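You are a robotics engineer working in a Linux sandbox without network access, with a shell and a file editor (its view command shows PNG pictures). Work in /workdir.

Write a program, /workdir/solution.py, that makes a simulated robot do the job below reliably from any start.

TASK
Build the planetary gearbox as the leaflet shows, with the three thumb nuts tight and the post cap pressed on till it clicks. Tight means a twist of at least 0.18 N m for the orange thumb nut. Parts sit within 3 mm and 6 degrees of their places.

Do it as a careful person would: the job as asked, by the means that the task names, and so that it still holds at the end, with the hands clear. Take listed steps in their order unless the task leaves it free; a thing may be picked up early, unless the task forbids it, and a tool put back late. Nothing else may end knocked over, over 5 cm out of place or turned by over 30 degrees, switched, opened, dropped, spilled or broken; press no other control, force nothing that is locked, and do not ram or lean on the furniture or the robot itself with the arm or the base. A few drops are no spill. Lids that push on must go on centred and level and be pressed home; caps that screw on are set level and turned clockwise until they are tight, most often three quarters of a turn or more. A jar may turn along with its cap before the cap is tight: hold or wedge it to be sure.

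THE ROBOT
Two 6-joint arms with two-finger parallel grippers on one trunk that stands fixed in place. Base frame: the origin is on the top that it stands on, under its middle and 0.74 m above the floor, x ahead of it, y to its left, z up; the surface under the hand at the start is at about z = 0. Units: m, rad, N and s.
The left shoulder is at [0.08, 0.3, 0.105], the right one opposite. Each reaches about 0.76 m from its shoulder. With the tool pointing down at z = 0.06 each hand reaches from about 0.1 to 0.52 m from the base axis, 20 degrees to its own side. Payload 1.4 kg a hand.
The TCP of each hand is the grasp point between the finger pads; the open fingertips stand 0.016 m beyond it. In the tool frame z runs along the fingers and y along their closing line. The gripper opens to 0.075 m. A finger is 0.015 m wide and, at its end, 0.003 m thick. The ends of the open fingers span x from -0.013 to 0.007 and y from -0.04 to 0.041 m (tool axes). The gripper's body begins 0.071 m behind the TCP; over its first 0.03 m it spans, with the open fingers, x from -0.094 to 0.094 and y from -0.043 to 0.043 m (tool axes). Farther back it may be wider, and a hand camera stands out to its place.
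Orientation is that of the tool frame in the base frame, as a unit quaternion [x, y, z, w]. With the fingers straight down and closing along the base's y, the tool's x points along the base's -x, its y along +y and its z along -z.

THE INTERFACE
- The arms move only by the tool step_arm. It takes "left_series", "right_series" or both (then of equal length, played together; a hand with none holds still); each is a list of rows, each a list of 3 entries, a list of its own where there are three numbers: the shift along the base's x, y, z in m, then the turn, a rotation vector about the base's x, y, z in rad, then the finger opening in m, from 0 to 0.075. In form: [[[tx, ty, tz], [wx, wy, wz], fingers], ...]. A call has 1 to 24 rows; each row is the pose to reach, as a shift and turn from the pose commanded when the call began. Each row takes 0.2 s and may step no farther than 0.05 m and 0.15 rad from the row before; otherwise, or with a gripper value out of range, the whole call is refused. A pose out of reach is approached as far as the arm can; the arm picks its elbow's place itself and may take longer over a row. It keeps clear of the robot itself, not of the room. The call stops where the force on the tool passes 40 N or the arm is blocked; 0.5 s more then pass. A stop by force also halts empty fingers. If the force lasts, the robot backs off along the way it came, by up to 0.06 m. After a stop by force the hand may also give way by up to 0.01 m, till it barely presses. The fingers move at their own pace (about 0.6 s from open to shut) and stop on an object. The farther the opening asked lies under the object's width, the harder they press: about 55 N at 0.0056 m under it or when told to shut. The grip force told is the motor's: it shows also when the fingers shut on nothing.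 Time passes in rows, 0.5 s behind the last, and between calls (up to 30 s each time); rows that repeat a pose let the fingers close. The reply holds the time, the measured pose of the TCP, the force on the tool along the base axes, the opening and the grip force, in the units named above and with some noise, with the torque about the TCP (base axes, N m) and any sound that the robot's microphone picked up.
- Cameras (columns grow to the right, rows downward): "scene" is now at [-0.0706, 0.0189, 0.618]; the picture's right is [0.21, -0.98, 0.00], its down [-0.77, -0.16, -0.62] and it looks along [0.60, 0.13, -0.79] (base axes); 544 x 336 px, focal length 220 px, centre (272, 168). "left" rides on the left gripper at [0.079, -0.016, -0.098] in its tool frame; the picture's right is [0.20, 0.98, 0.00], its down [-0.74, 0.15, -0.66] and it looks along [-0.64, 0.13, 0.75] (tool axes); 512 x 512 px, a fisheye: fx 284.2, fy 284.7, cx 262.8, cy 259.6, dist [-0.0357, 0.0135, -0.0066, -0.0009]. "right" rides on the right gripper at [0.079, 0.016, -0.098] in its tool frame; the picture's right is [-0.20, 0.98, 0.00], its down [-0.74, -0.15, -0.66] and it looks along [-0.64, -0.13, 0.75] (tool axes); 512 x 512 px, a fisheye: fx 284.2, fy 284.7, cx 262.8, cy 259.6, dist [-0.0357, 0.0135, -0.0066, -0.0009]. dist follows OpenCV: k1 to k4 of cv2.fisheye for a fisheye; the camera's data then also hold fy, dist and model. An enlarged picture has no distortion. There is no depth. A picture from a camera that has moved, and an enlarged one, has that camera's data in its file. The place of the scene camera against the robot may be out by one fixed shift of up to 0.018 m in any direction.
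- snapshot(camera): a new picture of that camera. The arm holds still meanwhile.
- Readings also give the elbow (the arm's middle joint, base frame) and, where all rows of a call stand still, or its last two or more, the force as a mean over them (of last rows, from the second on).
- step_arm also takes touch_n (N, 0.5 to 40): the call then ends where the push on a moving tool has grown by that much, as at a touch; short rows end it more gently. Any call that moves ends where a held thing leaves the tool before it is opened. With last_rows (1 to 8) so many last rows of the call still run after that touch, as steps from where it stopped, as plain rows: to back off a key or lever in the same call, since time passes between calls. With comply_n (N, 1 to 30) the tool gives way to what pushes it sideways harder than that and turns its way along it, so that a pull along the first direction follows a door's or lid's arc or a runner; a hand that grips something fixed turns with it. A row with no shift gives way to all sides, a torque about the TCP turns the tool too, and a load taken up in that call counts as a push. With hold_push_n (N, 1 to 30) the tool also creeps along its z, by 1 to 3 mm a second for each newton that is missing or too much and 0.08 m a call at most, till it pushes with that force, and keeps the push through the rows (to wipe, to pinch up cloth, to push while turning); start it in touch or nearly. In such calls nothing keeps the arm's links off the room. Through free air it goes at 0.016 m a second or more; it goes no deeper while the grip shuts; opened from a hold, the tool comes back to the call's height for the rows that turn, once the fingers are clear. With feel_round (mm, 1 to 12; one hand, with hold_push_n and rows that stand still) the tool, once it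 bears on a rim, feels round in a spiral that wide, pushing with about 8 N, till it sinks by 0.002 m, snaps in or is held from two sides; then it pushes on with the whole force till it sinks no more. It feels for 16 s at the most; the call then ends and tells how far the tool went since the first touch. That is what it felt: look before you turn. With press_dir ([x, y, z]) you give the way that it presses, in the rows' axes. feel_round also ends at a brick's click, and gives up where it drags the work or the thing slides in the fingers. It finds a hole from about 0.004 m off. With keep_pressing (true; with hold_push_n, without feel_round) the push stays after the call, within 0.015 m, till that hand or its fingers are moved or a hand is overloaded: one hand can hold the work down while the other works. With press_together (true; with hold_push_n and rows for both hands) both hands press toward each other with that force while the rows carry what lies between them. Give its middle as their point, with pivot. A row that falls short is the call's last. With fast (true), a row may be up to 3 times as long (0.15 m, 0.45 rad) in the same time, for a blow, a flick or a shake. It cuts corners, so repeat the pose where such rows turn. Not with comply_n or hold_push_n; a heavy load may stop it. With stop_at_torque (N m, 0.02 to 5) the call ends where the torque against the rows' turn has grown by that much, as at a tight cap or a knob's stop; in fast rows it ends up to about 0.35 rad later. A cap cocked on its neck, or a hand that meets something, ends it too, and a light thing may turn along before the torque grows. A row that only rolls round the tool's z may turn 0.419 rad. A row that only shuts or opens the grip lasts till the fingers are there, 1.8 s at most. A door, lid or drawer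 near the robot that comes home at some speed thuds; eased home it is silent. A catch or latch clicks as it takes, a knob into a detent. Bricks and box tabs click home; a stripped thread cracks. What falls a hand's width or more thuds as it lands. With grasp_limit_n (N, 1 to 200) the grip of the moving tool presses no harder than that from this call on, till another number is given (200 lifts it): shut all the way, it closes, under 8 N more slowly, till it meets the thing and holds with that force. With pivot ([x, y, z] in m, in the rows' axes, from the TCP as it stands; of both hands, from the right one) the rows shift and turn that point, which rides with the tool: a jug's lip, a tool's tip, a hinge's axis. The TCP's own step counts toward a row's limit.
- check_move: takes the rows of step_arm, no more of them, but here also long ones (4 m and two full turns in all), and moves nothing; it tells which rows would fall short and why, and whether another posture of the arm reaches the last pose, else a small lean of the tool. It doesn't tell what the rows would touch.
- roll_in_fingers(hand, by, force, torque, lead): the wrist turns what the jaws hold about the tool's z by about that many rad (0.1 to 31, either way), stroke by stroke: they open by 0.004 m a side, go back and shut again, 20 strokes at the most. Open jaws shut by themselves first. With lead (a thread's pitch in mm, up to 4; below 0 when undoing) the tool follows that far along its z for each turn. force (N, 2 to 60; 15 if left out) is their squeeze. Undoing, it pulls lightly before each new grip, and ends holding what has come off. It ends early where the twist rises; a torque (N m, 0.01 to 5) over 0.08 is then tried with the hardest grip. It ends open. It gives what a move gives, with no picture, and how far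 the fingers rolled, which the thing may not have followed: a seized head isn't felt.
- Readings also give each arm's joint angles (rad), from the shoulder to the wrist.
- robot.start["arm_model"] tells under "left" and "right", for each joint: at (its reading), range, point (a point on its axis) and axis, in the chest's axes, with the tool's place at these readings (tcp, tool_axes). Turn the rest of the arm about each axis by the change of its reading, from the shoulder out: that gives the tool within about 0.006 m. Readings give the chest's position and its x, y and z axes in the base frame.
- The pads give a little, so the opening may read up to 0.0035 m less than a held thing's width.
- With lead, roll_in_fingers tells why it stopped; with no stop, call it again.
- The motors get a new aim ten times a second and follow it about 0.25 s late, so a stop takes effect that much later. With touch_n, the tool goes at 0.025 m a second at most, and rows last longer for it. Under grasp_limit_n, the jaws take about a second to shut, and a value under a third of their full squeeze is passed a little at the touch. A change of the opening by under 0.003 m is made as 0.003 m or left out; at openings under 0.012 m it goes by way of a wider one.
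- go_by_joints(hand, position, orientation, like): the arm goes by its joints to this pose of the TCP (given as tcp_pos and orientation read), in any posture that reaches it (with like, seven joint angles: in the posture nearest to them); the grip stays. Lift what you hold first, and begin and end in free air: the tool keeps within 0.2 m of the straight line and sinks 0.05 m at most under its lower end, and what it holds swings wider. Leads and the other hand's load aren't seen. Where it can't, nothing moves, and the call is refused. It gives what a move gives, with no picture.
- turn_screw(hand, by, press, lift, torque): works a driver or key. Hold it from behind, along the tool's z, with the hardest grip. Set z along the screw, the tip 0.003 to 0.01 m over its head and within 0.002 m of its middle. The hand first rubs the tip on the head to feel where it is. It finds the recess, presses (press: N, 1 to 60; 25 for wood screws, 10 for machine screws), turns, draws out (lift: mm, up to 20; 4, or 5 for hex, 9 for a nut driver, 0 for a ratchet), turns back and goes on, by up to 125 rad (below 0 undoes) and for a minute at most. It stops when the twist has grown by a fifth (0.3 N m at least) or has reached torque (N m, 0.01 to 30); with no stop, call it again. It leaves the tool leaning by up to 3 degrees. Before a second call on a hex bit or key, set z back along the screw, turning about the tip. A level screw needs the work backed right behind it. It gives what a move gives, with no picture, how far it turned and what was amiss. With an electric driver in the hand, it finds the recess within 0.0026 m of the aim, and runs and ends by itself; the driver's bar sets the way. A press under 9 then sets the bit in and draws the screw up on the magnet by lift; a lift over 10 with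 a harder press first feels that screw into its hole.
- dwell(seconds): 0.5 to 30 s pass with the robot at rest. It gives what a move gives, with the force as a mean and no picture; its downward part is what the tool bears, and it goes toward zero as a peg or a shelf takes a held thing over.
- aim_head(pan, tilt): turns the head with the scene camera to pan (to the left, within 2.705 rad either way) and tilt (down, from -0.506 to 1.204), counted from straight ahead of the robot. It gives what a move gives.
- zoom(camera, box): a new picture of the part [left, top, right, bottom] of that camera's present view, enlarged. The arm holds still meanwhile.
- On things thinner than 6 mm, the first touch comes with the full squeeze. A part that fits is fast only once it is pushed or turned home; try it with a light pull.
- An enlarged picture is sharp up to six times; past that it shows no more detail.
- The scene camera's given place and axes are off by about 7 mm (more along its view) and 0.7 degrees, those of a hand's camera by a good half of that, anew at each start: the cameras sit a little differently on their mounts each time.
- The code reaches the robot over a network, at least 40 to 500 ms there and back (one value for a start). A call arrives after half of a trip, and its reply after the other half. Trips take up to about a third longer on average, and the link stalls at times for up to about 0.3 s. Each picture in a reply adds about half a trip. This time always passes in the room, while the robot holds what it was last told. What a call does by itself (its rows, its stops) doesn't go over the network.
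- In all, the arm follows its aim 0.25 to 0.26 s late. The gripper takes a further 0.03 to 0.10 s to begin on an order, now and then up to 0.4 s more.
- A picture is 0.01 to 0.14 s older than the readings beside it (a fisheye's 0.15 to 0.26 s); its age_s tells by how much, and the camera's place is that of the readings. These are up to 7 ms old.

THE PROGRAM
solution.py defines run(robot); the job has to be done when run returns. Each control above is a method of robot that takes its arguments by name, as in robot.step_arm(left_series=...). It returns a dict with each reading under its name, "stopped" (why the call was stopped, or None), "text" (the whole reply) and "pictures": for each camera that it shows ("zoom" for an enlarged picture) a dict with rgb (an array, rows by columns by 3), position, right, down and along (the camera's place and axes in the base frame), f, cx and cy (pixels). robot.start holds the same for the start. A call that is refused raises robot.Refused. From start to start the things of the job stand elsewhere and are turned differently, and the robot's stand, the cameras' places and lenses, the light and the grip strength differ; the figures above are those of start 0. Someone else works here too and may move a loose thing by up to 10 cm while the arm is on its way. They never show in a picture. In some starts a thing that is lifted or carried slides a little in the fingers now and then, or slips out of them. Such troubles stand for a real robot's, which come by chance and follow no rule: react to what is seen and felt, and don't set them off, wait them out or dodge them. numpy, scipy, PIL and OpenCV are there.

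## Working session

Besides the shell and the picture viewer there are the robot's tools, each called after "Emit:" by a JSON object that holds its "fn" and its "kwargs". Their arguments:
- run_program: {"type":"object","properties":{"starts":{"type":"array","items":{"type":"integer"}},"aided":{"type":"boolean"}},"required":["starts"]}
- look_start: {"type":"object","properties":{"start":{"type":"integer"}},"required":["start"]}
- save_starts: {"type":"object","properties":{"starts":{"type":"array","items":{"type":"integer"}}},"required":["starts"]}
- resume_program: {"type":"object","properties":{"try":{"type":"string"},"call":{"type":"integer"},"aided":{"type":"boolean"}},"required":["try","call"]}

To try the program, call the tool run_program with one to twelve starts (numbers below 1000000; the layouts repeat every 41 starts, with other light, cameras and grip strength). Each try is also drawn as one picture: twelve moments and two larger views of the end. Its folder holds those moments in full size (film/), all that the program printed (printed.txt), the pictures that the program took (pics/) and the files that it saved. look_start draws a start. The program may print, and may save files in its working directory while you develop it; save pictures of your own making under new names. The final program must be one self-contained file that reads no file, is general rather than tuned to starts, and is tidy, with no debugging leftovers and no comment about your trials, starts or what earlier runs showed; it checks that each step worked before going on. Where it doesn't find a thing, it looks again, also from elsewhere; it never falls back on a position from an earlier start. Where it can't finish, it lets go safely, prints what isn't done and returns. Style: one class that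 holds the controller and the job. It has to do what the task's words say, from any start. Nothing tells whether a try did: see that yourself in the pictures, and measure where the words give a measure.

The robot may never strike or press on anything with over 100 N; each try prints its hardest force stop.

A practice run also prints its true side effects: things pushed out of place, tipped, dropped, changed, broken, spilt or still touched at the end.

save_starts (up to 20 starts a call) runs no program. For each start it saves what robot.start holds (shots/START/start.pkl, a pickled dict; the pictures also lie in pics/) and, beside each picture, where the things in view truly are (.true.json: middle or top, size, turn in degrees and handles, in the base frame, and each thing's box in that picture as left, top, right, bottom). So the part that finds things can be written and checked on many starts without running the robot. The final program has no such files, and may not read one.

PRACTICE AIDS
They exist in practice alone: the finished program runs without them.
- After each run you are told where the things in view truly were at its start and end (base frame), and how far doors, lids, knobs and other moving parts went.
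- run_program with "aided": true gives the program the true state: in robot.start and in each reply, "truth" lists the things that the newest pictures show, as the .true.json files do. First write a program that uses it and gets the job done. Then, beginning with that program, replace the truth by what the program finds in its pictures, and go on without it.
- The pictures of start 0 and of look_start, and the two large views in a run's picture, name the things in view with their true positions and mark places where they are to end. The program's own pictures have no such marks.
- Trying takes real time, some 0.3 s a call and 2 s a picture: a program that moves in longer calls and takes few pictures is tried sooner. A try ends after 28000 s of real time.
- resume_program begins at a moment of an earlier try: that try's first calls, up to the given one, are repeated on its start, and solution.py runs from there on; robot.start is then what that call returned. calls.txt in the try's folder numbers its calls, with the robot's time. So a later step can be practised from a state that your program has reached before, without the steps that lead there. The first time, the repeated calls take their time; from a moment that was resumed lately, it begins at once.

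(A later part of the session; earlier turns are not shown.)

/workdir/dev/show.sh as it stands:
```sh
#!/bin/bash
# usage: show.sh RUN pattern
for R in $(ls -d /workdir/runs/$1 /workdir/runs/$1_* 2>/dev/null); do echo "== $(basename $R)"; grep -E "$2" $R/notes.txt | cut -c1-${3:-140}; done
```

Emit:
{"fn": "run_program", "kwargs": {"starts": [129,84,86,90,91,92,93,95], "aided": true}}

```text
start 129: the program crashed; ended at 2141 s after 1431 calls; force stops 0; side effects: gb nut2 is still touched; picture: runs/036_start129/film.png
truly, at the start (base frame, m): gearbox base middle [0.294, 0.044, 0.045], turned -76.0 degrees; sealed bearing middle [0.155, 0.215, 0.005], turned -125.0 degrees; planet carrier middle [0.148, 0.005, 0.016], turned -105.0 degrees; ring gear middle [0.389, 0.27, 0.024], turned 88.0 degrees; planet gear middle [0.162, 0.127, 0.014], turned 82.0 degrees; planet gear middle [0.285, 0.318, 0.014], turned 77.0 degrees; planet gear middle [0.258, 0.237, 0.014], turned -27.0 degrees; sun gear middle [0.175, -0.102, 0.025], turned 158.0 degrees; three-armed cover middle [0.362, -0.215, 0.004], turned 43.0 degrees; hand crank middle [0.16, -0.194, 0.018], turned 158.0 degrees; orange thumb nut middle [0.155, -0.324, 0.008], turned 100.0 degrees; orange thumb nut middle [0.436, -0.053, 0.008], turned 125.0 degrees; orange thumb nut middle [0.244, -0.095, 0.008], turned 93.0 degrees; post cap middle [0.331, -0.087, 0.008], turned 28.0 degrees; driver module middle [0.395, -0.383, 0.019], turned -90.0 degrees; driver module middle [0.345, -0.383, 0.019], turned -90.0 degrees
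truly, at the end (base frame, m): gearbox base middle [0.296, 0.043, 0.045], turned -77.0 degrees; sealed bearing middle [0.287, 0.042, 0.015], turned 127.0 degrees; planet carrier middle [0.28, 0.04, 0.035], turned -79.0 degrees; ring gear middle [0.282, 0.047, 0.034], turned 43.0 degrees; planet gear middle [0.258, 0.035, 0.041], turned 74.0 degrees; planet gear middle [0.296, 0.07, 0.041], turned -47.0 degrees; planet gear middle [0.307, 0.019, 0.041], turned -107.0 degrees; sun gear middle [0.287, 0.042, 0.052], turned -167.0 degrees; three-armed cover middle [0.276, 0.053, 0.062], turned 43.0 degrees; hand crank middle [0.16, -0.194, 0.018], turned 158.0 degrees; orange thumb nut middle [0.155, -0.324, 0.008], turned 100.0 degrees; orange thumb nut middle [0.436, -0.053, 0.008], turned 125.0 degrees; orange thumb nut middle [0.348, 0.055, 0.075], turned -10.0 degrees; post cap middle [0.331, -0.087, 0.008], turned 28.0 degrees; leaflet middle [0.603, 0.011, 0.133], turned -92.0 degrees; driver module middle [0.345, -0.383, 0.019], turned -90.0 degrees
Traceback (most recent call last):
  File "solution.py", line 4, in run
    try: g.build()
         ~~~~~~~^^
  File "/tmp/built_10016.py", line 2056, in build
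    self.mount(*step)
    ~~~~~~~~~~^^^^^^^
  File "<string>", line 32, in mount
  File "/tmp/built_10016.py", line 2029, in mount
    self.tighten(part)
    ~~~~~~~~~~~~^^^^^^
  File "/tmp/built_10016.py", line 1889, in tighten
    if self.pull_tight(arm, part, grip, first, max(last, first - 0.9), friction + TIGHT_TWIST):
       ~~~~~~~~~~~~~~~^^^^^^^^^^^^^^^^^^^^^^^^^^^^^^^^^^^^^^^^^^^^^^^^^^^^^^^^^^^^^^^^^^^^^^^^
  File "/tmp/built_10016.py", line 1897, in pull_tight
    felt = self.wind(arm, nut, grip, heading, heading - 0.07, 0.3)
  File "/tmp/built_10016.py", line 1845, in wind
    return self.follow(arm, self.paced(arm, posture_at, pace), **options)[arm.side + '_moment'][2]
           ~~~~~~~~~~~^^^^^^^^^^^^^^^^^^^^^^^^^^^^^^^^^^^^^^^^^^^^^^^^^^^
  File "/tmp/built_10016.py", line 1103, in follow
    return self.command(arm, aims, **options)
           ~~~~~~~~~~~~^^^^^^^^^^^^^^^^^^^^^^
  File "/tmp/built_10016.py", line 1080, in command
    reply = self.ask('step_arm', **self.series(arm, aims[first:first + 24], arm.opening), **options)
  File "<string>", line 34, in ask
RuntimeError: dev guard

start 84: the program crashed; ended at 2087 s after 2052 calls; force stops 0; side effects: gb nut1 is still touched; picture: runs/036_start84/film.png
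truly, at the start (base frame, m): gearbox base middle [0.229, 0.104, 0.045], turned -87.0 degrees; sealed bearing middle [0.356, -0.032, 0.005], turned 60.0 degrees; ring gear middle [0.346, 0.319, 0.024], turned -9.0 degrees; planet gear middle [0.396, 0.053, 0.014], turned -134.0 degrees; planet gear middle [0.175, 0.254, 0.014], turned -164.0 degrees; planet gear middle [0.087, 0.175, 0.014], turned -148.0 degrees; sun gear middle [0.258, -0.26, 0.025], turned 169.0 degrees; three-armed cover middle [0.353, -0.136, 0.004], turned -85.0 degrees; hand crank middle [0.109, -0.02, 0.018], turned 92.0 degrees; orange thumb nut middle [0.41, -0.002, 0.008], turned -12.0 degrees; orange thumb nut middle [0.063, -0.104, 0.008], turned 129.0 degrees; orange thumb nut middle [0.195, -0.093, 0.008], turned 54.0 degrees; post cap middle [0.292, -0.033, 0.008], turned -87.0 degrees; driver module middle [0.345, -0.333, 0.019], turned -90.0 degrees; radio module middle [0.395, -0.398, 0.024], turned -90.0 degrees; driver module middle [0.295, -0.333, 0.019], turned -90.0 degrees
truly, at the end (base frame, m): gearbox base middle [0.227, 0.105, 0.045], turned -85.0 degrees; planet carrier middle [0.223, 0.098, 0.035], turned 36.0 degrees; ring gear middle [0.226, 0.106, 0.034], turned -85.0 degrees; planet gear middle [0.236, 0.08, 0.041], turned 124.0 degrees; planet gear middle [0.189, 0.102, 0.041], turned -86.0 degrees; sun gear middle [0.219, 0.105, 0.052], turned -173.0 degrees; three-armed cover middle [0.234, 0.107, 0.062], turned -85.0 degrees; hand crank middle [0.109, -0.02, 0.018], turned 92.0 degrees; orange thumb nut middle [0.183, 0.156, 0.074], turned -51.0 degrees; orange thumb nut middle [0.192, 0.049, 0.08], turned -48.0 degrees; orange thumb nut middle [0.28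, 0.11, 0.074], turned 113.0 degrees; post cap middle [0.292, -0.033, 0.008], turned -87.0 degrees; leaflet middle [0.566, 0.1, 0.133], turned -91.0 degrees; driver module middle [0.195, -0.333, 0.019], turned -90.0 degrees; driver module middle [0.145, -0.333, 0.019], turned -90.0 degrees; driver module middle [0.245, -0.333, 0.019], turned -90.0 degrees
there is no free way for the left arm
Traceback (most recent call last):
  File "solution.py", line 4, in run
    try: g.build()
         ~~~~~~~^^
  File "/tmp/built_10013.py", line 2056, in build
    self.mount(*step)
    ~~~~~~~~~~^^^^^^^
  File "<string>", line 32, in mount
  File "/tmp/built_10013.py", line 2029, in mount
    self.tighten(part)
    ~~~~~~~~~~~~^^^^^^
  File "/tmp/built_10013.py", line 1883, in tighten
    twists.append(self.wind(arm, nut, grip, first, last, stop_at_torque=SEAT_TWIST))
                  ~~~~~~~~~^^^^^^^^^^^^^^^^^^^^^^^^^^^^^^^^^^^^^^^^^^^^^^^^^^^^^^^^
  File "/tmp/built_10013.py", line 1845, in wind
    return self.follow(arm, self.paced(arm, posture_at, pace), **options)[arm.side + '_moment'][2]
           ~~~~~~~~~~~^^^^^^^^^^^^^^^^^^^^^^^^^^^^^^^^^^^^^^^^^^^^^^^^^^^
  File "/tmp/built_10013.py", line 1103, in follow
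    return self.command(arm, aims, **options)
           ~~~~~~~~~~~~^^^^^^^^^^^^^^^^^^^^^^
  File "/tmp/built_10013.py", line 1080, in command
    reply = self.ask('step_arm', **self.series(arm, aims[first:first + 24], arm.opening), **options)
  File "<string>", line 34, in ask
RuntimeError: dev guard

start 86: the program crashed; ended at 2128 s after 1705 calls; force stops 0; side effects: gb nut0 is still touched; picture: runs/036_start86/film.png
truly, at the start (base frame, m): gearbox base middle [0.334, 0.249, 0.045], turned -92.0 degrees; sealed bearing middle [0.428, 0.403, 0.005], turned 50.0 degrees; planet carrier middle [0.467, 0.257, 0.016], turned -2.0 degrees; ring gear middle [0.463, 0.536, 0.024], turned -4.0 degrees; planet gear middle [0.181, 0.208, 0.014], turned -179.0 degrees; planet gear middle [0.183, 0.413, 0.014], turned -112.0 degrees; planet gear middle [0.184, 0.527, 0.014], turned 26.0 degrees; sun gear middle [0.324, -0.073, 0.025], turned 74.0 degrees; three-armed cover middle [0.469, 0.079, 0.004], turned -110.0 degrees; hand crank middle [0.231, 0.099, 0.018], turned -71.0 degrees; orange thumb nut middle [0.528, 0.19, 0.008], turned 138.0 degrees; orange thumb nut middle [0.205, 0.327, 0.008], turned -84.0 degrees; orange thumb nut middle [0.236, 0.022, 0.008], turned 155.0 degrees; post cap middle [0.377, 0.437, 0.008], turned -62.0 degrees; fan cover middle [0.46, -0.368, 0.034], turned -90.0 degrees; terminal plug middle [0.395, -0.198, 0.019], turned -90.0 degrees
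truly, at the end (base frame, m): gearbox base middle [0.335, 0.25, 0.045], turned -92.0 degrees; planet carrier middle [0.319, 0.251, 0.035], turned -92.0 degrees; ring gear middle [0.323, 0.258, 0.034], turned 28.0 degrees; planet gear middle [0.296, 0.252, 0.041], turned 177.0 degrees; planet gear middle [0.341, 0.224, 0.041], turned 148.0 degrees; planet gear middle [0.342, 0.276, 0.041], turned -3.0 degrees; sun gear middle [0.326, 0.25, 0.052], turned 178.0 degrees; three-armed cover middle [0.318, 0.237, 0.062], turned 147.0 degrees; hand crank middle [0.231, 0.099, 0.018], turned -71.0 degrees; orange thumb nut middle [0.297, 0.305, 0.079], turned 157.0 degrees; orange thumb nut middle [0.388, 0.248, 0.074], turned -164.0 degrees; orange thumb nut middle [0.236, 0.022, 0.008], turned 155.0 degrees; post cap middle [0.377, 0.437, 0.008], turned -62.0 degrees; leaflet middle [0.662, 0.329, 0.133], turned -89.0 degrees; fan cover middle [0.46, -0.368, 0.034], turned -90.0 degrees; controller base middle [0.31, -0.368, 0.025], turned -90.0 degrees
Traceback (most recent call last):
  File "solution.py", line 4, in run
    try: g.build()
         ~~~~~~~^^
  File "/tmp/built_10048.py", line 2056, in build
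    self.mount(*step)
    ~~~~~~~~~~^^^^^^^
  File "<string>", line 32, in mount
  File "/tmp/built_10048.py", line 2029, in mount
    self.tighten(part)
    ~~~~~~~~~~~~^^^^^^
  File "/tmp/built_10048.py", line 1889, in tighten
    if self.pull_tight(arm, part, grip, first, max(last, first - 0.9), friction + TIGHT_TWIST):
       ~~~~~~~~~~~~~~~^^^^^^^^^^^^^^^^^^^^^^^^^^^^^^^^^^^^^^^^^^^^^^^^^^^^^^^^^^^^^^^^^^^^^^^^
  File "/tmp/built_10048.py", line 1897, in pull_tight
    felt = self.wind(arm, nut, grip, heading, heading - 0.07, 0.3)
  File "/tmp/built_10048.py", line 1845, in wind
    return self.follow(arm, self.paced(arm, posture_at, pace), **options)[arm.side + '_moment'][2]
           ~~~~~~~~~~~^^^^^^^^^^^^^^^^^^^^^^^^^^^^^^^^^^^^^^^^^^^^^^^^^^^
  File "/tmp/built_10048.py", line 1103, in follow
    return self.command(arm, aims, **options)
           ~~~~~~~~~~~~^^^^^^^^^^^^^^^^^^^^^^
  File "/tmp/built_10048.py", line 1080, in command
    reply = self.ask('step_arm', **self.series(arm, aims[first:first + 24], arm.opening), **options)
  File "<string>", line 34, in ask
RuntimeError: dev guard

start 90: the program crashed; ended at 2513 s after 2244 calls; force stops 0; side effects: gb nut1 is still touched; picture: runs/036_start90/film.png
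truly, at the start (base frame, m): gearbox base middle [0.399, 0.025, 0.045], turned 125.0 degrees; sealed bearing middle [0.227, 0.358, 0.005], turned -52.0 degrees; planet carrier middle [0.317, 0.189, 0.016], turned 34.0 degrees; ring gear middle [0.468, 0.355, 0.024], turned 8.0 degrees; planet gear middle [0.438, 0.171, 0.014], turned -89.0 degrees; planet gear middle [0.202, 0.198, 0.014], turned 174.0 degrees; sun gear middle [0.13, 0.085, 0.025], turned -70.0 degrees; three-armed cover middle [0.423, -0.231, 0.004], turned 96.0 degrees; hand crank middle [0.215, 0.025, 0.018], turned -33.0 degrees; orange thumb nut middle [0.112, -0.057, 0.008], turned -148.0 degrees; orange thumb nut middle [0.242, -0.279, 0.008], turned -41.0 degrees; orange thumb nut middle [0.214, -0.213, 0.008], turned 8.0 degrees; post cap middle [0.325, 0.288, 0.008], turned 119.0 degrees; driver module middle [0.395, -0.333, 0.019], turned -90.0 degrees; driver module middle [0.445, -0.333, 0.019], turned -90.0 degrees; driver module middle [0.345, -0.333, 0.019], turned -90.0 degrees
truly, at the end (base frame, m): gearbox base middle [0.399, 0.024, 0.045], turned 126.0 degrees; planet carrier middle [0.407, 0.022, 0.035], turned 5.0 degrees; ring gear middle [0.405, 0.037, 0.034], turned 6.0 degrees; planet gear middle [0.431, 0.047, 0.041], turned -82.0 degrees; planet gear middle [0.409, 0.0, 0.041], turned -23.0 degrees; planet gear middle [0.379, 0.042, 0.041], turned 129.0 degrees; sun gear middle [0.406, 0.03, 0.052], turned 35.0 degrees; three-armed cover middle [0.394, 0.02, 0.062], turned 126.0 degrees; hand crank middle [0.215, 0.025, 0.018], turned -33.0 degrees; orange thumb nut middle [0.356, -0.007, 0.074], turned -114.0 degrees; orange thumb nut middle [0.399, 0.091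, 0.078], turned 108.0 degrees; orange thumb nut middle [0.463, 0.004, 0.074], turned 17.0 degrees; post cap middle [0.325, 0.288, 0.008], turned 119.0 degrees; leaflet middle [0.633, 0.027, 0.133], turned -85.0 degrees; driver module middle [0.345, -0.333, 0.019], turned -90.0 degrees; driver module middle [0.395, -0.333, 0.019], turned -90.0 degrees
the grip on the planet failed
Traceback (most recent call last):
  File "solution.py", line 4, in run
    try: g.build()
         ~~~~~~~^^
  File "/tmp/built_10032.py", line 2056, in build
    self.mount(*step)
    ~~~~~~~~~~^^^^^^^
  File "<string>", line 32, in mount
  File "/tmp/built_10032.py", line 2029, in mount
    self.tighten(part)
    ~~~~~~~~~~~~^^^^^^
  File "/tmp/built_10032.py", line 1883, in tighten
    twists.append(self.wind(arm, nut, grip, first, last, stop_at_torque=SEAT_TWIST))
                  ~~~~~~~~~^^^^^^^^^^^^^^^^^^^^^^^^^^^^^^^^^^^^^^^^^^^^^^^^^^^^^^^^
  File "/tmp/built_10032.py", line 1845, in wind
    return self.follow(arm, self.paced(arm, posture_at, pace), **options)[arm.side + '_moment'][2]
           ~~~~~~~~~~~^^^^^^^^^^^^^^^^^^^^^^^^^^^^^^^^^^^^^^^^^^^^^^^^^^^
  File "/tmp/built_10032.py", line 1103, in follow
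    return self.command(arm, aims, **options)
           ~~~~~~~~~~~~^^^^^^^^^^^^^^^^^^^^^^
  File "/tmp/built_10032.py", line 1080, in command
    reply = self.ask('step_arm', **self.series(arm, aims[first:first + 24], arm.opening), **options)
  File "<string>", line 34, in ask
RuntimeError: dev guard

start 91: the program crashed; ended at 1950 s after 1786 calls; force stops 0; side effects: gb nut0 is still touched; picture: runs/036_start91/film.png
truly, at the start (base frame, m): gearbox base middle [0.372, 0.03, 0.045], turned -87.0 degrees; sealed bearing middle [0.481, 0.017, 0.005], turned 92.0 degrees; planet carrier middle [0.155, -0.035, 0.016], turned 155.0 degrees; ring gear middle [0.435, 0.235, 0.024], turned 36.0 degrees; planet gear middle [0.215, 0.267, 0.014], turned -152.0 degrees; planet gear middle [0.165, 0.166, 0.014], turned -111.0 degrees; planet gear middle [0.367, 0.366, 0.014], turned -107.0 degrees; sun gear middle [0.203, 0.085, 0.025], turned -150.0 degrees; three-armed cover middle [0.335, -0.282, 0.004], turned 90.0 degrees; hand crank middle [0.451, -0.157, 0.018], turned -17.0 degrees; orange thumb nut middle [0.127, -0.193, 0.008], turned -12.0 degrees; orange thumb nut middle [0.241, -0.165, 0.008], turned -124.0 degrees; orange thumb nut middle [0.26, -0.01, 0.008], turned 177.0 degrees; post cap middle [0.367, -0.158, 0.008], turned -44.0 degrees; driver module middle [0.395, -0.383, 0.019], turned -90.0 degrees; driver module middle [0.445, -0.383, 0.019], turned -90.0 degrees
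truly, at the end (base frame, m): gearbox base middle [0.373, 0.033, 0.045], turned -88.0 degrees; sealed bearing middle [0.364, 0.032, 0.015], turned 80.0 degrees; planet carrier middle [0.357, 0.032, 0.035], turned -90.0 degrees; ring gear middle [0.36, 0.039, 0.034], turned 32.0 degrees; planet gear middle [0.379, 0.006, 0.041], turned 123.0 degrees; planet gear middle [0.334, 0.032, 0.041], turned -147.0 degrees; planet gear middle [0.379, 0.058, 0.041], turned 123.0 degrees; sun gear middle [0.364, 0.032, 0.052], turned -90.0 degrees; three-armed cover middle [0.357, 0.018, 0.062], turned 152.0 degrees; hand crank middle [0.451, -0.157, 0.018], turned -17.0 degrees; orange thumb nut middle [0.335, -0.022, 0.079], turned -60.0 degrees; orange thumb nut middle [0.33, 0.085, 0.074], turned -111.0 degrees; orange thumb nut middle [0.426, 0.035, 0.074], turned 162.0 degrees; post cap middle [0.367, -0.158, 0.008], turned -44.0 degrees; leaflet middle [0.657, 0.057, 0.133], turned -91.0 degrees; driver module middle [0.345, -0.383, 0.019], turned -90.0 degrees
Traceback (most recent call last):
  File "solution.py", line 4, in run
    try: g.build()
         ~~~~~~~^^
  File "/tmp/built_10008.py", line 2056, in build
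    self.mount(*step)
    ~~~~~~~~~~^^^^^^^
  File "<string>", line 32, in mount
  File "/tmp/built_10008.py", line 2029, in mount
    self.tighten(part)
    ~~~~~~~~~~~~^^^^^^
  File "/tmp/built_10008.py", line 1889, in tighten
    if self.pull_tight(arm, part, grip, first, max(last, first - 0.9), friction + TIGHT_TWIST):
       ~~~~~~~~~~~~~~~^^^^^^^^^^^^^^^^^^^^^^^^^^^^^^^^^^^^^^^^^^^^^^^^^^^^^^^^^^^^^^^^^^^^^^^^
  File "/tmp/built_10008.py", line 1897, in pull_tight
    felt = self.wind(arm, nut, grip, heading, heading - 0.07, 0.3)
  File "/tmp/built_10008.py", line 1845, in wind
    return self.follow(arm, self.paced(arm, posture_at, pace), **options)[arm.side + '_moment'][2]
           ~~~~~~~~~~~^^^^^^^^^^^^^^^^^^^^^^^^^^^^^^^^^^^^^^^^^^^^^^^^^^^
  File "/tmp/built_10008.py", line 1103, in follow
    return self.command(arm, aims, **options)
           ~~~~~~~~~~~~^^^^^^^^^^^^^^^^^^^^^^
  File "/tmp/built_10008.py", line 1080, in command
    reply = self.ask('step_arm', **self.series(arm, aims[first:first + 24], arm.opening), **options)
  File "<string>", line 34, in ask
RuntimeError: dev guard

start 92: the program crashed; ended at 1889 s after 1553 calls; force stops 0; side effects: gb nut2 is still touched; picture: runs/036_start92/film.png
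truly, at the start (base frame, m): gearbox base middle [0.369, 0.276, 0.045], turned -84.0 degrees; planet carrier middle [0.228, 0.309, 0.016], turned 37.0 degrees; ring gear middle [0.433, 0.524, 0.024], turned -119.0 degrees; planet gear middle [0.496, 0.326, 0.014], turned -53.0 degrees; planet gear middle [0.303, 0.585, 0.014], turned 159.0 degrees; planet gear middle [0.119, 0.481, 0.014], turned 97.0 degrees; sun gear middle [0.321, -0.004, 0.025], turned 41.0 degrees; three-armed cover middle [0.454, 0.107, 0.004], turned 17.0 degrees; hand crank middle [0.285, 0.081, 0.018], turned 119.0 degrees; orange thumb nut middle [0.508, 0.264, 0.008], turned 25.0 degrees; orange thumb nut middle [0.468, 0.001, 0.008], turned 15.0 degrees; orange thumb nut middle [0.209, 0.222, 0.008], turned -147.0 degrees; post cap middle [0.301, 0.406, 0.008], turned 49.0 degrees; fan cover middle [0.46, -0.368, 0.034], turned -90.0 degrees; terminal plug middle [0.395, -0.198, 0.019], turned -90.0 degrees; yellow fuse middle [0.445, -0.198, 0.017], turned -90.0 degrees
truly, at the end (base frame, m): gearbox base middle [0.368, 0.276, 0.045], turned -85.0 degrees; planet carrier middle [0.364, 0.27, 0.035], turned 37.0 degrees; ring gear middle [0.356, 0.269, 0.034], turned 156.0 degrees; planet gear middle [0.33, 0.272, 0.041], turned 64.0 degrees; planet gear middle [0.377, 0.252, 0.041], turned 95.0 degrees; planet gear middle [0.372, 0.303, 0.041], turned 96.0 degrees; sun gear middle [0.36, 0.276, 0.052], turned 6.0 degrees; three-armed cover middle [0.374, 0.277, 0.062], turned -85.0 degrees; hand crank middle [0.285, 0.081, 0.018], turned 119.0 degrees; orange thumb nut middle [0.421, 0.281, 0.074], turned -44.0 degrees; orange thumb nut middle [0.468, 0.001, 0.008], turned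 15.0 degrees; orange thumb nut middle [0.323, 0.326, 0.076], turned 144.0 degrees; post cap middle [0.301, 0.406, 0.008], turned 49.0 degrees; leaflet middle [0.661, 0.218, 0.133], turned -92.0 degrees; fan cover middle [0.46, -0.368, 0.034], turned -90.0 degrees; controller base middle [0.31, -0.368, 0.025], turned -90.0 degrees
Traceback (most recent call last):
  File "solution.py", line 4, in run
    try: g.build()
         ~~~~~~~^^
  File "/tmp/built_10024.py", line 2056, in build
    self.mount(*step)
    ~~~~~~~~~~^^^^^^^
  File "<string>", line 32, in mount
  File "/tmp/built_10024.py", line 2029, in mount
    self.tighten(part)
    ~~~~~~~~~~~~^^^^^^
  File "/tmp/built_10024.py", line 1883, in tighten
    twists.append(self.wind(arm, nut, grip, first, last, stop_at_torque=SEAT_TWIST))
                  ~~~~~~~~~^^^^^^^^^^^^^^^^^^^^^^^^^^^^^^^^^^^^^^^^^^^^^^^^^^^^^^^^
  File "/tmp/built_10024.py", line 1845, in wind
    return self.follow(arm, self.paced(arm, posture_at, pace), **options)[arm.side + '_moment'][2]
           ~~~~~~~~~~~^^^^^^^^^^^^^^^^^^^^^^^^^^^^^^^^^^^^^^^^^^^^^^^^^^^
  File "/tmp/built_10024.py", line 1103, in follow
    return self.command(arm, aims, **options)
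           ~~~~~~~~~~~~^^^^^^^^^^^^^^^^^^^^^^
  File "/tmp/built_10024.py", line 1080, in command
    reply = self.ask('step_arm', **self.series(arm, aims[first:first + 24], arm.opening), **options)
  File "<string>", line 34, in ask
RuntimeError: dev guard

start 93: the program crashed; ended at 1978 s after 1410 calls; force stops 0; side effects: gb nut1 is still touched; picture: runs/036_start93/film.png
truly, at the start (base frame, m): gearbox base middle [0.432, 0.36, 0.045], turned 176.0 degrees; sealed bearing middle [0.228, 0.209, 0.005], turned -158.0 degrees; planet carrier middle [0.232, 0.489, 0.016], turned 86.0 degrees; ring gear middle [0.538, 0.572, 0.024], turned 164.0 degrees; planet gear middle [0.344, 0.211, 0.014], turned -78.0 degrees; planet gear middle [0.108, 0.5, 0.014], turned 129.0 degrees; planet gear middle [0.314, 0.482, 0.014], turned -58.0 degrees; sun gear middle [0.372, -0.081, 0.025], turned -3.0 degrees; three-armed cover middle [0.428, 0.086, 0.004], turned -83.0 degrees; hand crank middle [0.272, 0.086, 0.018], turned -72.0 degrees; orange thumb nut middle [0.126, 0.15, 0.008], turned -117.0 degrees; orange thumb nut middle [0.205, 0.151, 0.008], turned 119.0 degrees; orange thumb nut middle [0.439, 0.193, 0.008], turned 93.0 degrees; post cap middle [0.249, 0.349, 0.008], turned -80.0 degrees; fan cover middle [0.46, -0.368, 0.034], turned -90.0 degrees; terminal plug middle [0.395, -0.198, 0.019], turned -90.0 degrees
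truly, at the end (base frame, m): gearbox base middle [0.436, 0.356, 0.045], turned 179.0 degrees; sealed bearing middle [0.436, 0.365, 0.015], turned -157.0 degrees; planet carrier middle [0.442, 0.361, 0.035], turned 59.0 degrees; ring gear middle [0.436, 0.358, 0.034], turned 180.0 degrees; planet gear middle [0.41, 0.351, 0.041], turned -58.0 degrees; planet gear middle [0.462, 0.35, 0.041], turned 90.0 degrees; planet gear middle [0.436, 0.395, 0.041], turned -31.0 degrees; sun gear middle [0.435, 0.366, 0.052], turned 89.0 degrees; three-armed cover middle [0.449, 0.373, 0.062], turned -60.0 degrees; hand crank middle [0.272, 0.086, 0.018], turned -72.0 degrees; orange thumb nut middle [0.126, 0.15, 0.008], turned -117.0 degrees; orange thumb nut middle [0.49, 0.396, 0.078], turned -157.0 degrees; orange thumb nut middle [0.435, 0.303, 0.074], turned 76.0 degrees; post cap middle [0.249, 0.349, 0.008], turned -80.0 degrees; leaflet middle [0.658, 0.233, 0.133], turned -91.0 degrees; fan cover middle [0.46, -0.368, 0.034], turned -90.0 degrees
Traceback (most recent call last):
  File "solution.py", line 4, in run
    try: g.build()
         ~~~~~~~^^
  File "/tmp/built_10042.py", line 2056, in build
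    self.mount(*step)
    ~~~~~~~~~~^^^^^^^
  File "<string>", line 32, in mount
  File "/tmp/built_10042.py", line 2029, in mount
    self.tighten(part)
    ~~~~~~~~~~~~^^^^^^
  File "/tmp/built_10042.py", line 1883, in tighten
    twists.append(self.wind(arm, nut, grip, first, last, stop_at_torque=SEAT_TWIST))
                  ~~~~~~~~~^^^^^^^^^^^^^^^^^^^^^^^^^^^^^^^^^^^^^^^^^^^^^^^^^^^^^^^^
  File "/tmp/built_10042.py", line 1845, in wind
    return self.follow(arm, self.paced(arm, posture_at, pace), **options)[arm.side + '_moment'][2]
           ~~~~~~~~~~~^^^^^^^^^^^^^^^^^^^^^^^^^^^^^^^^^^^^^^^^^^^^^^^^^^^
  File "/tmp/built_10042.py", line 1103, in follow
    return self.command(arm, aims, **options)
           ~~~~~~~~~~~~^^^^^^^^^^^^^^^^^^^^^^
  File "/tmp/built_10042.py", line 1080, in command
    reply = self.ask('step_arm', **self.series(arm, aims[first:first + 24], arm.opening), **options)
  File "<string>", line 34, in ask
RuntimeError: dev guard

start 95: the program crashed; ended at 2034 s after 1641 calls; force stops 0; side effects: gb nut1 is still touched; picture: runs/036_start95/film.png
truly, at the start (base frame, m): gearbox base middle [0.33, 0.089, 0.045], turned -92.0 degrees; sealed bearing middle [0.478, -0.025, 0.005], turned 177.0 degrees; planet carrier middle [0.157, 0.204, 0.016], turned -51.0 degrees; ring gear middle [0.438, 0.357, 0.024], turned 3.0 degrees; planet gear middle [0.184, 0.358, 0.014], turned 32.0 degrees; planet gear middle [0.485, 0.243, 0.014], turned -143.0 degrees; planet gear middle [0.324, 0.415, 0.014], turned -7.0 degrees; sun gear middle [0.242, -0.032, 0.025], turned 134.0 degrees; three-armed cover middle [0.366, -0.072, 0.004], turned -14.0 degrees; hand crank middle [0.272, -0.225, 0.018], turned 118.0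 degrees; orange thumb nut middle [0.465, 0.069, 0.008], turned -59.0 degrees; orange thumb nut middle [0.18, -0.007, 0.008], turned -112.0 degrees; orange thumb nut middle [0.096, -0.016, 0.008], turned 88.0 degrees; post cap middle [0.237, 0.198, 0.008], turned 119.0 degrees; driver module middle [0.395, -0.333, 0.019], turned -90.0 degrees; driver module middle [0.445, -0.333, 0.019], turned -90.0 degrees
truly, at the end (base frame, m): gearbox base middle [0.329, 0.089, 0.045], turned -95.0 degrees; sealed bearing middle [0.32, 0.09, 0.015], turned 124.0 degrees; planet carrier middle [0.313, 0.091, 0.035], turned -96.0 degrees; ring gear middle [0.317, 0.097, 0.034], turned 26.0 degrees; planet gear middle [0.333, 0.062, 0.041], turned -63.0 degrees; planet gear middle [0.291, 0.093, 0.041], turned -64.0 degrees; planet gear middle [0.338, 0.114, 0.041], turned 88.0 degrees; sun gear middle [0.321, 0.09, 0.052], turned 173.0 degrees; three-armed cover middle [0.313, 0.104, 0.062], turned 25.0 degrees; hand crank middle [0.272, -0.225, 0.018], turned 118.0 degrees; orange thumb nut middle [0.382, 0.085, 0.074], turned -94.0 degrees; orange thumb nut middle [0.294, 0.146, 0.074], turned 86.0 degrees; orange thumb nut middle [0.096, -0.016, 0.008], turned 88.0 degrees; post cap middle [0.237, 0.198, 0.008], turned 119.0 degrees; leaflet middle [0.658, 0.095, 0.133], turned -88.0 degrees; driver module middle [0.345, -0.333, 0.019], turned -90.0 degrees
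the bearing does not go onto its pin
Traceback (most recent call last):
  File "solution.py", line 4, in run
    try: g.build()
         ~~~~~~~^^
  File "/tmp/built_9995.py", line 2056, in build
    self.mount(*step)
    ~~~~~~~~~~^^^^^^^
  File "<string>", line 32, in mount
  File "/tmp/built_9995.py", line 2029, in mount
    self.tighten(part)
    ~~~~~~~~~~~~^^^^^^
  File "/tmp/built_9995.py", line 1889, in tighten
    if self.pull_tight(arm, part, grip, first, max(last, first - 0.9), friction + TIGHT_TWIST):
       ~~~~~~~~~~~~~~~^^^^^^^^^^^^^^^^^^^^^^^^^^^^^^^^^^^^^^^^^^^^^^^^^^^^^^^^^^^^^^^^^^^^^^^^
  File "/tmp/built_9995.py", line 1897, in pull_tight
    felt = self.wind(arm, nut, grip, heading, heading - 0.07, 0.3)
  File "/tmp/built_9995.py", line 1845, in wind
    return self.follow(arm, self.paced(arm, posture_at, pace), **options)[arm.side + '_moment'][2]
           ~~~~~~~~~~~^^^^^^^^^^^^^^^^^^^^^^^^^^^^^^^^^^^^^^^^^^^^^^^^^^^
  File "/tmp/built_9995.py", line 1103, in follow
    return self.command(arm, aims, **options)
           ~~~~~~~~~~~~^^^^^^^^^^^^^^^^^^^^^^
  File "/tmp/built_9995.py", line 1080, in command
    reply = self.ask('step_arm', **self.series(arm, aims[first:first + 24], arm.opening), **options)
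  File "<string>", line 34, in ask
RuntimeError: dev guard
```

```bash
cd /workdir; dev/show.sh 036 'CHECK|SETBACK|jam' 110
```

```text
== 036_start129
85 CHECKPOINT bearing t= 154.4 real 122.4 cpu 8.003
216 CHECKPOINT carrier t= 285.4 real 245.4 cpu 9.67
306 CHECKPOINT ring t= 387.7 real 337.8 cpu 12.27
362 CHECKPOINT planet t= 473.4 real 437.3 cpu 15.61
478 CHECKPOINT planet t= 584.8 real 571.6 cpu 20
564 CHECKPOINT planet t= 683.9 real 680.5 cpu 23.89
638 CHECKPOINT sun t= 781.2 real 814.1 cpu 28.49
759 CHECKPOINT cover t= 901 real 1046 cpu 31.84
812 CHECKPOINT nut t= 980.7 real 1138 cpu 34.43
1431 CHECKPOINT END t= 2141 real 4805 cpu 47.11
== 036_start84
78 CHECKPOINT bearing t= 111.8 real 98.05 cpu 7.053
146 CHECKPOINT carrier t= 183.9 real 182.2 cpu 8.535
197 jam -0.001085
231 CHECKPOINT ring t= 273.6 real 279.2 cpu 11.9
326 CHECKPOINT planet t= 351.6 real 385.7 cpu 14.99
502 CHECKPOINT planet t= 435.2 real 494.8 cpu 20.2
650 CHECKPOINT planet t= 517 real 607.9 cpu 25.41
707 CHECKPOINT sun t= 580.6 real 687.7 cpu 30.77
809 CHECKPOINT cover t= 658.1 real 844.2 cpu 33.54
859 CHECKPOINT nut t= 712.9 real 920.1 cpu 36.47
1386 CHECKPOINT nut t= 1526 real 3509 cpu 57.1
1643 CHECKPOINT nut t= 1896 real 4555 cpu 63.38
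1868 SETBACK there is no free way for the left arm
2005 jam -0.001345
2052 CHECKPOINT END t= 2086 real 4807 cpu 72.44
== 036_start86
63 CHECKPOINT bearing t= 92.7 real 81.36 cpu 6.636
120 CHECKPOINT carrier t= 167.7 real 154.2 cpu 7.952
163 jam -0.001162
197 CHECKPOINT ring t= 267.8 real 257 cpu 11.7
270 CHECKPOINT planet t= 343.5 real 340.2 cpu 14.81
457 CHECKPOINT planet t= 448.9 real 455.5 cpu 19.99
603 CHECKPOINT planet t= 548.6 real 572.7 cpu 25.3
657 CHECKPOINT sun t= 614.2 real 647.3 cpu 29.76
714 CHECKPOINT cover t= 691.6 real 778.7 cpu 32.23
744 jam -0.0007684
774 jam -0.001491
810 CHECKPOINT nut t= 813.4 real 962.9 cpu 40.76
951 jam -0.00197
1558 CHECKPOINT nut t= 1932 real 4413 cpu 63.18
1609 jam -0.001357
1705 CHECKPOINT END t= 2128 real 4810 cpu 66.72
== 036_start90
74 CHECKPOINT bearing t= 115 real 97.01 cpu 7.184
153 jam -0.002197
166 jam -0.002321
179 jam -0.002083
192 jam -0.002294
230 CHECKPOINT carrier t= 273.2 real 259.7 cpu 9.517
281 CHECKPOINT ring t= 344.6 real 328.3 cpu 12.01
333 CHECKPOINT planet t= 417.1 real 411.7 cpu 14.84
378 jam -0.001998
416 CHECKPOINT planet t= 528.7 real 586.8 cpu 24
492 SETBACK the grip on the planet failed
662 CHECKPOINT planet t= 690.7 real 760.3 cpu 36.65
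945 CHECKPOINT sun t= 886.6 real 996.8 cpu 56.59
1114 jam -0.0002838
1154 CHECKPOINT cover t= 1035 real 1231 cpu 61.46
1240 CHECKPOINT nut t= 1167 real 1365 cpu 67.28
1739 CHECKPOINT nut t= 1810 real 3122 cpu 77.41
2048 CHECKPOINT nut t= 2272 real 4322 cpu 84.33
2165 jam -0.002192
2244 CHECKPOINT END t= 2513 real 4826 cpu 88.84
== 036_start91
70 CHECKPOINT bearing t= 84.1 real 78.84 cpu 6.891
132 CHECKPOINT carrier t= 150.6 real 154.7 cpu 8.7
229 CHECKPOINT ring t= 219.6 real 223.9 cpu 10.31
282 CHECKPOINT planet t= 278.1 real 306 cpu 12.8
415 CHECKPOINT planet t= 337.1 real 390 cpu 17.4
565 CHECKPOINT planet t= 401.5 real 491.6 cpu 22.35
595 jam -0.00104
613 jam -0.0009675
636 jam -0.001418
674 CHECKPOINT sun t= 520.8 real 662.8 cpu 34.55
771 CHECKPOINT cover t= 593.3 real 815.6 cpu 38.07
847 jam -0.002586
860 jam -0.001977
888 CHECKPOINT nut t= 733 real 981.1 cpu 45.82
1148 CHECKPOINT nut t= 1145 real 2091 cpu 51.9
1562 CHECKPOINT nut t= 1749 real 4244 cpu 60.99
1786 CHECKPOINT END t= 1950 real 4801 cpu 68.92
== 036_start92
75 CHECKPOINT bearing t= 104.9 real 87.38 cpu 7.014
230 CHECKPOINT carrier t= 214.3 real 206.3 cpu 9.891
304 CHECKPOINT ring t= 276.8 real 276 cpu 11.76
366 CHECKPOINT planet t= 344.3 real 374.3 cpu 14.95
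412 CHECKPOINT planet t= 403.2 real 452.5 cpu 20.13
457 CHECKPOINT planet t= 459.8 real 541.1 cpu 23.56
553 CHECKPOINT sun t= 524.5 real 644.6 cpu 27.38
608 CHECKPOINT cover t= 589.3 real 778.7 cpu 30.24
643 jam -0.0008034
656 jam -0.0004831
669 jam -0.0001656
710 CHECKPOINT nut t= 702.4 real 977.2 cpu 39.14
1240 CHECKPOINT nut t= 1546 real 3798 cpu 62.05
1384 jam -0.001578
1553 CHECKPOINT END t= 1889 real 4828 cpu 68.09
== 036_start93
70 CHECKPOINT bearing t= 108.8 real 93.31 cpu 6.726
173 CHECKPOINT carrier t= 191.8 real 179.4 cpu 8.203
238 CHECKPOINT ring t= 267 real 265.7 cpu 9.922
290 CHECKPOINT planet t= 334.4 real 345.8 cpu 12.76
335 CHECKPOINT planet t= 394.3 real 423.7 cpu 16.06
379 CHECKPOINT planet t= 452.9 real 494.8 cpu 20.09
460 CHECKPOINT sun t= 523.7 real 587.1 cpu 23.86
522 CHECKPOINT cover t= 602.7 real 714 cpu 27.1
552 jam -0.001226
579 CHECKPOINT nut t= 675 real 804.3 cpu 29.31
1272 CHECKPOINT nut t= 1807 real 4498 cpu 44.41
1410 CHECKPOINT END t= 1978 real 4805 cpu 48.14
== 036_start95
104 CHECKPOINT bearing t= 143.7 real 121.4 cpu 8.727
134 jam 0.0003491
162 jam 0.0006909
175 jam 0.0008494
188 jam 0.0009501
211 jam 0.0006065
224 jam 0.0006141
225 SETBACK the bearing does not go onto its pin
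299 CHECKPOINT carrier t= 354.9 real 348.3 cpu 17.32
394 CHECKPOINT ring t= 422.4 real 426.3 cpu 19.89
451 CHECKPOINT planet t= 485.8 real 516.9 cpu 22.98
497 CHECKPOINT planet t= 541.8 real 595.6 cpu 27.15
622 CHECKPOINT planet t= 607.3 real 687.2 cpu 31.28
667 CHECKPOINT sun t= 662.4 real 756.8 cpu 34.61
729 CHECKPOINT cover t= 729.3 real 890.8 cpu 37.46
777 CHECKPOINT nut t= 782.4 real 974.9 cpu 40.67
817 jam -0.0009012
831 jam -0.002757
861 jam 0.0003717
874 jam 3.79e-05
887 jam 0.0003172
1342 CHECKPOINT nut t= 1621 real 3537 cpu 57.74
1641 CHECKPOINT END t= 2034 real 4806 cpu 63.95
```

```bash
cd /workdir; awk '/CHECKPOINT nut/{f=1} f' runs/036_start129/notes.txt | grep -E "CHECK|stroke|turn|tight|at nut" | cut -c1-110 | head -150
```

```text
812 CHECKPOINT nut t= 980.7 real 1138 cpu 34.43
862 stroke left 7.505 3.491 0.225
869 at nut [1.0 0.2 0.4|-0.5 -0.5 -0.1]
871 turn -0.04 [0.0 0.0 0.0|0.0 0.0 0.0]
874 stroke was 0.5115
877 at nut [0.2 0.3 -1.1|0.1 0.3 1.6]
879 tight 0.05 0.33 [1.2 1.6 -1.0|0.4 0.1 1.3]
880 tight 0.03 0.33 [0.6 0.9 -1.1|0.3 0.2 1.4]
881 tight 0.05 0.33 [0.4 0.9 -1.0|0.3 0.1 1.6]
882 tight 0.04 0.33 [-0.4 -0.3 -1.2|0.4 0.1 1.2]
883 tight 0.05 0.33 [-0.3 -0.1 -1.3|0.2 0.1 1.4]
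884 tight 0.07 0.33 [-0.7 -0.4 -1.2|0.3 0.2 1.3]
885 tight 0.07 0.33 [-0.8 -0.4 -1.3|0.3 0.3 1.0]
886 tight 0.06 0.33 [-0.8 -0.1 -1.0|0.2 0.5 1.2]
887 tight 0.02 0.33 [-0.3 0.8 -1.1|0.4 0.2 1.1]
888 tight 0.04 0.33 [-1.1 -0.6 -1.3|0.4 0.2 1.3]
889 tight 0.03 0.33 [-1.1 -0.3 -1.3|0.3 0.4 1.0]
890 tight 0.06 0.33 [-1.1 -0.3 -1.4|0.2 0.2 1.3]
896 at nut [0.6 -0.1 -0.4|0.0 0.1 1.6]
898 turn -0.02 [0.0 0.0 0.0|0.0 0.0 0.0]
901 stroke was 0.312
904 at nut [0.1 -0.1 -0.7|-0.1 0.3 1.2]
906 tight 0.01 0.3 [0.8 1.1 -1.1|0.0 0.2 0.8]
907 tight 0.06 0.3 [0.7 1.2 -1.1|0.2 0.3 1.0]
908 tight 0.03 0.3 [0.3 0.6 -0.7|0.1 0.5 0.8]
909 tight 0.06 0.3 [0.1 0.9 -0.9|0.2 0.3 1.1]
910 tight 0.05 0.3 [-0.8 -0.3 -1.1|0.1 0.1 0.7]
911 tight 0.01 0.3 [-1.3 -0.4 -1.1|0.2 0.3 0.7]
912 tight 0.04 0.3 [-0.5 0.6 -0.9|0.3 0.1 0.9]
913 tight 0.03 0.3 [-0.8 0.2 -0.9|0.2 0.6 0.8]
914 tight 0.03 0.3 [-1.3 -0.0 -1.0|0.3 0.3 0.9]
915 tight 0.04 0.3 [-1.6 -0.1 -1.0|0.2 0.3 0.7]
916 tight 0.05 0.3 [-1.4 0.3 -1.0|0.1 0.6 0.8]
917 tight 0.05 0.3 [-1.1 0.8 -1.2|0.3 0.4 0.7]
923 at nut [0.2 0.4 0.4|-0.1 -0.3 1.1]
925 turn -0.07 [0.0 0.0 0.0|0.0 0.0 0.0]
928 stroke was 0.003159
931 at nut [0.3 0.2 -0.6|-0.0 -0.0 0.7]
933 tight 0.05 0.3 [0.3 0.7 -0.8|0.2 0.0 1.6]
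934 tight 0 0.3 [-0.2 0.6 -0.8|0.2 0.1 1.2]
935 tight 0.05 0.3 [0.6 1.4 -0.9|0.3 0.2 0.7]
936 tight 0.02 0.3 [-0.2 0.4 -0.6|0.4 0.3 0.3]
937 tight 0.04 0.3 [-0.8 0.1 -0.7|-0.0 0.1 1.0]
938 tight 0.04 0.3 [0.1 1.1 -0.9|0.2 0.2 0.9]
939 tight 0.05 0.3 [-0.4 0.3 -0.9|0.3 0.4 0.4]
940 tight 0.02 0.3 [-0.9 -0.2 -0.6|0.2 0.3 1.0]
941 tight 0.06 0.3 [-0.8 -0.1 -0.6|0.1 0.3 0.9]
942 tight 0.06 0.3 [-0.7 0.8 -0.8|0.2 0.2 0.7]
943 tight 0.03 0.3 [-0.7 0.1 -0.5|0.3 0.5 0.8]
944 tight 0.02 0.3 [-0.4 0.7 -0.8|0.2 0.2 1.0]
950 at nut [0.9 0.5 -0.3|-0.1 -0.4 1.1]
952 turn -0.03 [0.0 0.0 0.0|0.0 0.0 0.0]
955 stroke was 0.01875
958 at nut [0.6 0.1 0.6|-0.1 -0.1 1.6]
960 tight 0.06 0.3 [0.8 1.4 0.0|0.3 0.1 1.4]
961 tight 0.02 0.3 [0.5 0.9 -0.0|0.1 0.1 1.6]
962 tight 0.02 0.3 [0.9 1.6 -0.1|0.3 0.2 1.3]
963 tight 0.02 0.3 [-0.2 0.2 -0.1|0.1 0.2 1.2]
964 tight 0 0.3 [0.0 0.5 -0.2|0.2 0.2 1.7]
965 tight 0.07 0.3 [-0.4 0.1 -0.3|0.1 0.3 1.5]
966 tight 0.05 0.3 [-0.1 0.4 -0.3|0.2 0.3 1.1]
967 tight 0.05 0.3 [-0.5 0.1 -0.1|-0.0 0.4 1.2]
968 tight 0.07 0.3 [-0.8 0.2 -0.0|0.2 0.3 0.9]
969 tight 0 0.3 [-0.8 0.0 0.1|0.0 0.3 1.5]
970 tight 0.02 0.3 [-0.7 0.1 -0.1|0.2 0.2 1.3]
971 tight 0.04 0.3 [-1.3 -0.3 0.3|0.2 0.3 1.1]
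977 at nut [0.5 -0.3 -0.2|-0.0 -0.0 1.5]
979 turn -0.03 [0.0 0.0 0.0|0.0 0.0 0.0]
982 stroke was 0.1456
985 at nut [0.6 0.5 -0.2|0.0 -0.1 1.5]
987 tight 0.04 0.3 [0.6 0.4 -0.6|0.4 0.1 0.8]
988 tight 0.04 0.3 [0.4 0.3 -0.7|0.4 0.1 1.4]
989 tight 0.03 0.3 [0.8 0.9 -0.7|0.1 -0.1 1.6]
990 tight 0.05 0.3 [-0.3 0.0 -0.6|0.2 0.0 1.1]
991 tight 0.06 0.3 [-0.5 0.2 -0.7|0.3 0.2 0.9]
992 tight 0 0.3 [-0.6 -0.3 -0.4|0.3 0.2 0.7]
993 tight 0.04 0.3 [-0.6 0.0 -0.4|0.1 0.2 1.0]
994 tight 0.06 0.3 [-0.6 0.2 -0.6|0.3 0.0 1.4]
995 tight 0.03 0.3 [-0.9 0.0 -1.1|0.4 0.3 0.6]
996 tight 0.05 0.3 [-1.1 0.0 -1.0|0.3 0.5 0.7]
997 tight 0.08 0.3 [-1.2 0.3 -1.1|0.2 0.3 1.0]
998 tight 0.07 0.3 [-0.5 0.6 -0.9|0.3 0.1 1.0]
1005 at nut [0.2 -0.2 0.3|-0.1 0.1 1.3]
1007 turn -0.04 [0.0 0.0 0.0|0.0 0.0 0.0]
1010 stroke was 0.02873
1013 at nut [0.7 -0.0 0.2|-0.3 -0.1 1.5]
1015 tight 0.03 0.3 [0.7 1.1 -0.3|0.0 0.0 1.4]
1016 tight 0.04 0.3 [0.5 0.9 -0.4|0.1 0.0 1.3]
1017 tight 0.06 0.3 [0.2 0.6 -0.4|0.0 0.1 1.7]
1018 tight 0.04 0.3 [-0.6 0.2 -0.6|0.2 0.2 1.2]
1019 tight 0.04 0.3 [-0.7 -0.1 -0.4|0.3 0.5 0.8]
1020 tight 0.06 0.3 [-0.9 0.1 -0.3|0.2 0.1 1.8]
1021 tight 0.04 0.3 [-1.0 -0.4 -0.3|0.3 0.4 1.4]
1022 tight 0.06 0.3 [-1.0 -0.1 -0.1|0.1 0.4 1.3]
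1023 tight 0.01 0.3 [-0.9 0.2 -0.3|0.2 0.2 1.6]
1024 tight 0.03 0.3 [-1.5 0.0 -0.4|0.2 0.4 1.4]
1025 tight 0.02 0.3 [-1.3 0.5 -0.5|0.2 0.3 1.5]
1026 tight 0.03 0.3 [-1.4 0.4 -0.3|0.4 0.3 1.5]
1032 at nut [0.2 -0.4 -0.4|-0.1 0.2 1.5]
1034 turn -0.02 [0.0 0.0 0.0|0.0 0.0 0.0]
1037 stroke was 0.2968
1040 at nut [0.4 -0.4 -0.2|0.0 0.1 2.5]
1042 tight -0.03 0.3 [0.5 0.3 -1.1|-0.1 0.1 1.4]
1043 tight 0.08 0.3 [0.5 0.3 -1.1|0.3 0.3 1.2]
1044 tight 0.07 0.3 [0.1 0.0 -0.9|-0.1 0.1 1.8]
1045 tight 0.02 0.3 [-0.6 -0.1 -1.3|0.1 0.2 1.4]
1046 tight 0.02 0.3 [-0.3 0.5 -1.1|0.1 0.3 1.4]
1047 tight 0.03 0.3 [-0.9 0.0 -1.1|0.1 0.2 1.3]
1048 tight 0.05 0.3 [-0.5 0.5 -1.2|0.0 0.1 1.7]
1049 tight 0.07 0.3 [-0.9 0.3 -1.2|0.2 0.4 1.2]
1050 tight 0.03 0.3 [-0.9 0.1 -1.0|0.3 0.2 1.1]
1051 tight 0.05 0.3 [-1.7 -0.5 -0.9|0.3 0.5 1.0]
1052 tight 0.06 0.3 [-1.8 -0.4 -0.9|0.2 0.4 1.1]
1053 tight 0.05 0.3 [-1.8 -0.1 -1.0|0.4 0.3 1.1]
1059 at nut [0.3 0.5 -0.2|0.1 0.0 1.5]
1062 turn 0.06 [1.3 1.2 -0.8|-0.2 -0.2 1.9]
1066 stroke was 3.982
1069 at nut [0.1 1.1 -0.7|0.3 -0.1 1.5]
1071 turn -0.03 [0.0 0.0 0.0|0.0 0.0 0.0]
1074 stroke was 0.1662
1077 at nut [-0.5 0.6 -0.9|-0.1 0.2 2.6]
1079 tight 0.08 0.3 [0.6 1.1 -1.4|0.2 0.2 1.6]
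1080 tight 0.01 0.3 [0.4 1.2 -1.2|0.0 0.4 1.4]
1081 tight 0.01 0.3 [0.2 1.1 -1.1|0.1 0.0 1.8]
1082 tight 0 0.3 [-1.0 -0.2 -1.5|0.1 0.2 1.4]
1083 tight 0.05 0.3 [-0.3 0.3 -1.4|0.4 0.4 0.9]
1084 tight 0.08 0.3 [-0.6 0.0 -1.4|0.2 0.3 1.4]
1085 tight 0.04 0.3 [-0.4 0.5 -1.3|0.1 0.2 1.5]
1086 tight 0.03 0.3 [-0.7 0.8 -1.2|0.6 0.5 1.1]
1087 tight 0.1 0.3 [-0.9 0.4 -1.4|0.3 0.5 1.1]
1088 tight 0.01 0.3 [-1.1 -0.6 -1.0|0.3 0.5 1.0]
1089 tight 0.01 0.3 [-1.2 -0.3 -1.3|0.3 0.4 1.3]
1090 tight 0.04 0.3 [-0.8 0.1 -1.2|0.3 0.5 1.4]
1099 at nut [0.2 -0.3 0.8|-0.1 -0.1 1.5]
1101 turn -0.07 [0.0 0.0 0.0|0.0 0.0 0.0]
1104 stroke was 0.04309
1107 at nut [0.6 0.6 -0.7|0.1 -0.1 1.2]
1109 tight 0.02 0.3 [0.7 1.0 -0.8|0.1 0.3 1.5]
1110 tight 0.05 0.3 [1.2 1.5 -0.9|0.4 0.1 1.3]
1111 tight 0.04 0.3 [0.4 0.6 -1.0|0.3 0.2 1.2]
1112 tight 0.05 0.3 [-0.5 0.0 -0.9|0.2 0.0 1.2]
1113 tight 0.07 0.3 [-0.7 0.1 -1.2|0.3 0.2 1.3]
1114 tight 0.06 0.3 [-0.5 0.1 -1.0|0.3 0.1 0.9]
1115 tight 0.01 0.3 [-0.9 -0.2 -1.2|0.1 0.2 1.1]
1116 tight 0.06 0.3 [0.1 0.8 -1.1|0.5 0.4 0.7]
1117 tight 0.05 0.3 [-0.6 0.0 -1.1|0.2 0.2 1.1]
1118 tight 0.04 0.3 [-0.7 -0.2 -1.1|0.3 0.4 0.8]
1119 tight 0.06 0.3 [-0.3 0.5 -0.9|0.1 0.3 1.3]
1120 tight 0.04 0.3 [-0.3 0.4 -1.1|0.3 0.1 1.1]
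1126 at nut [0.2 -0.3 -0.7|-0.1 0.2 1.2]
```

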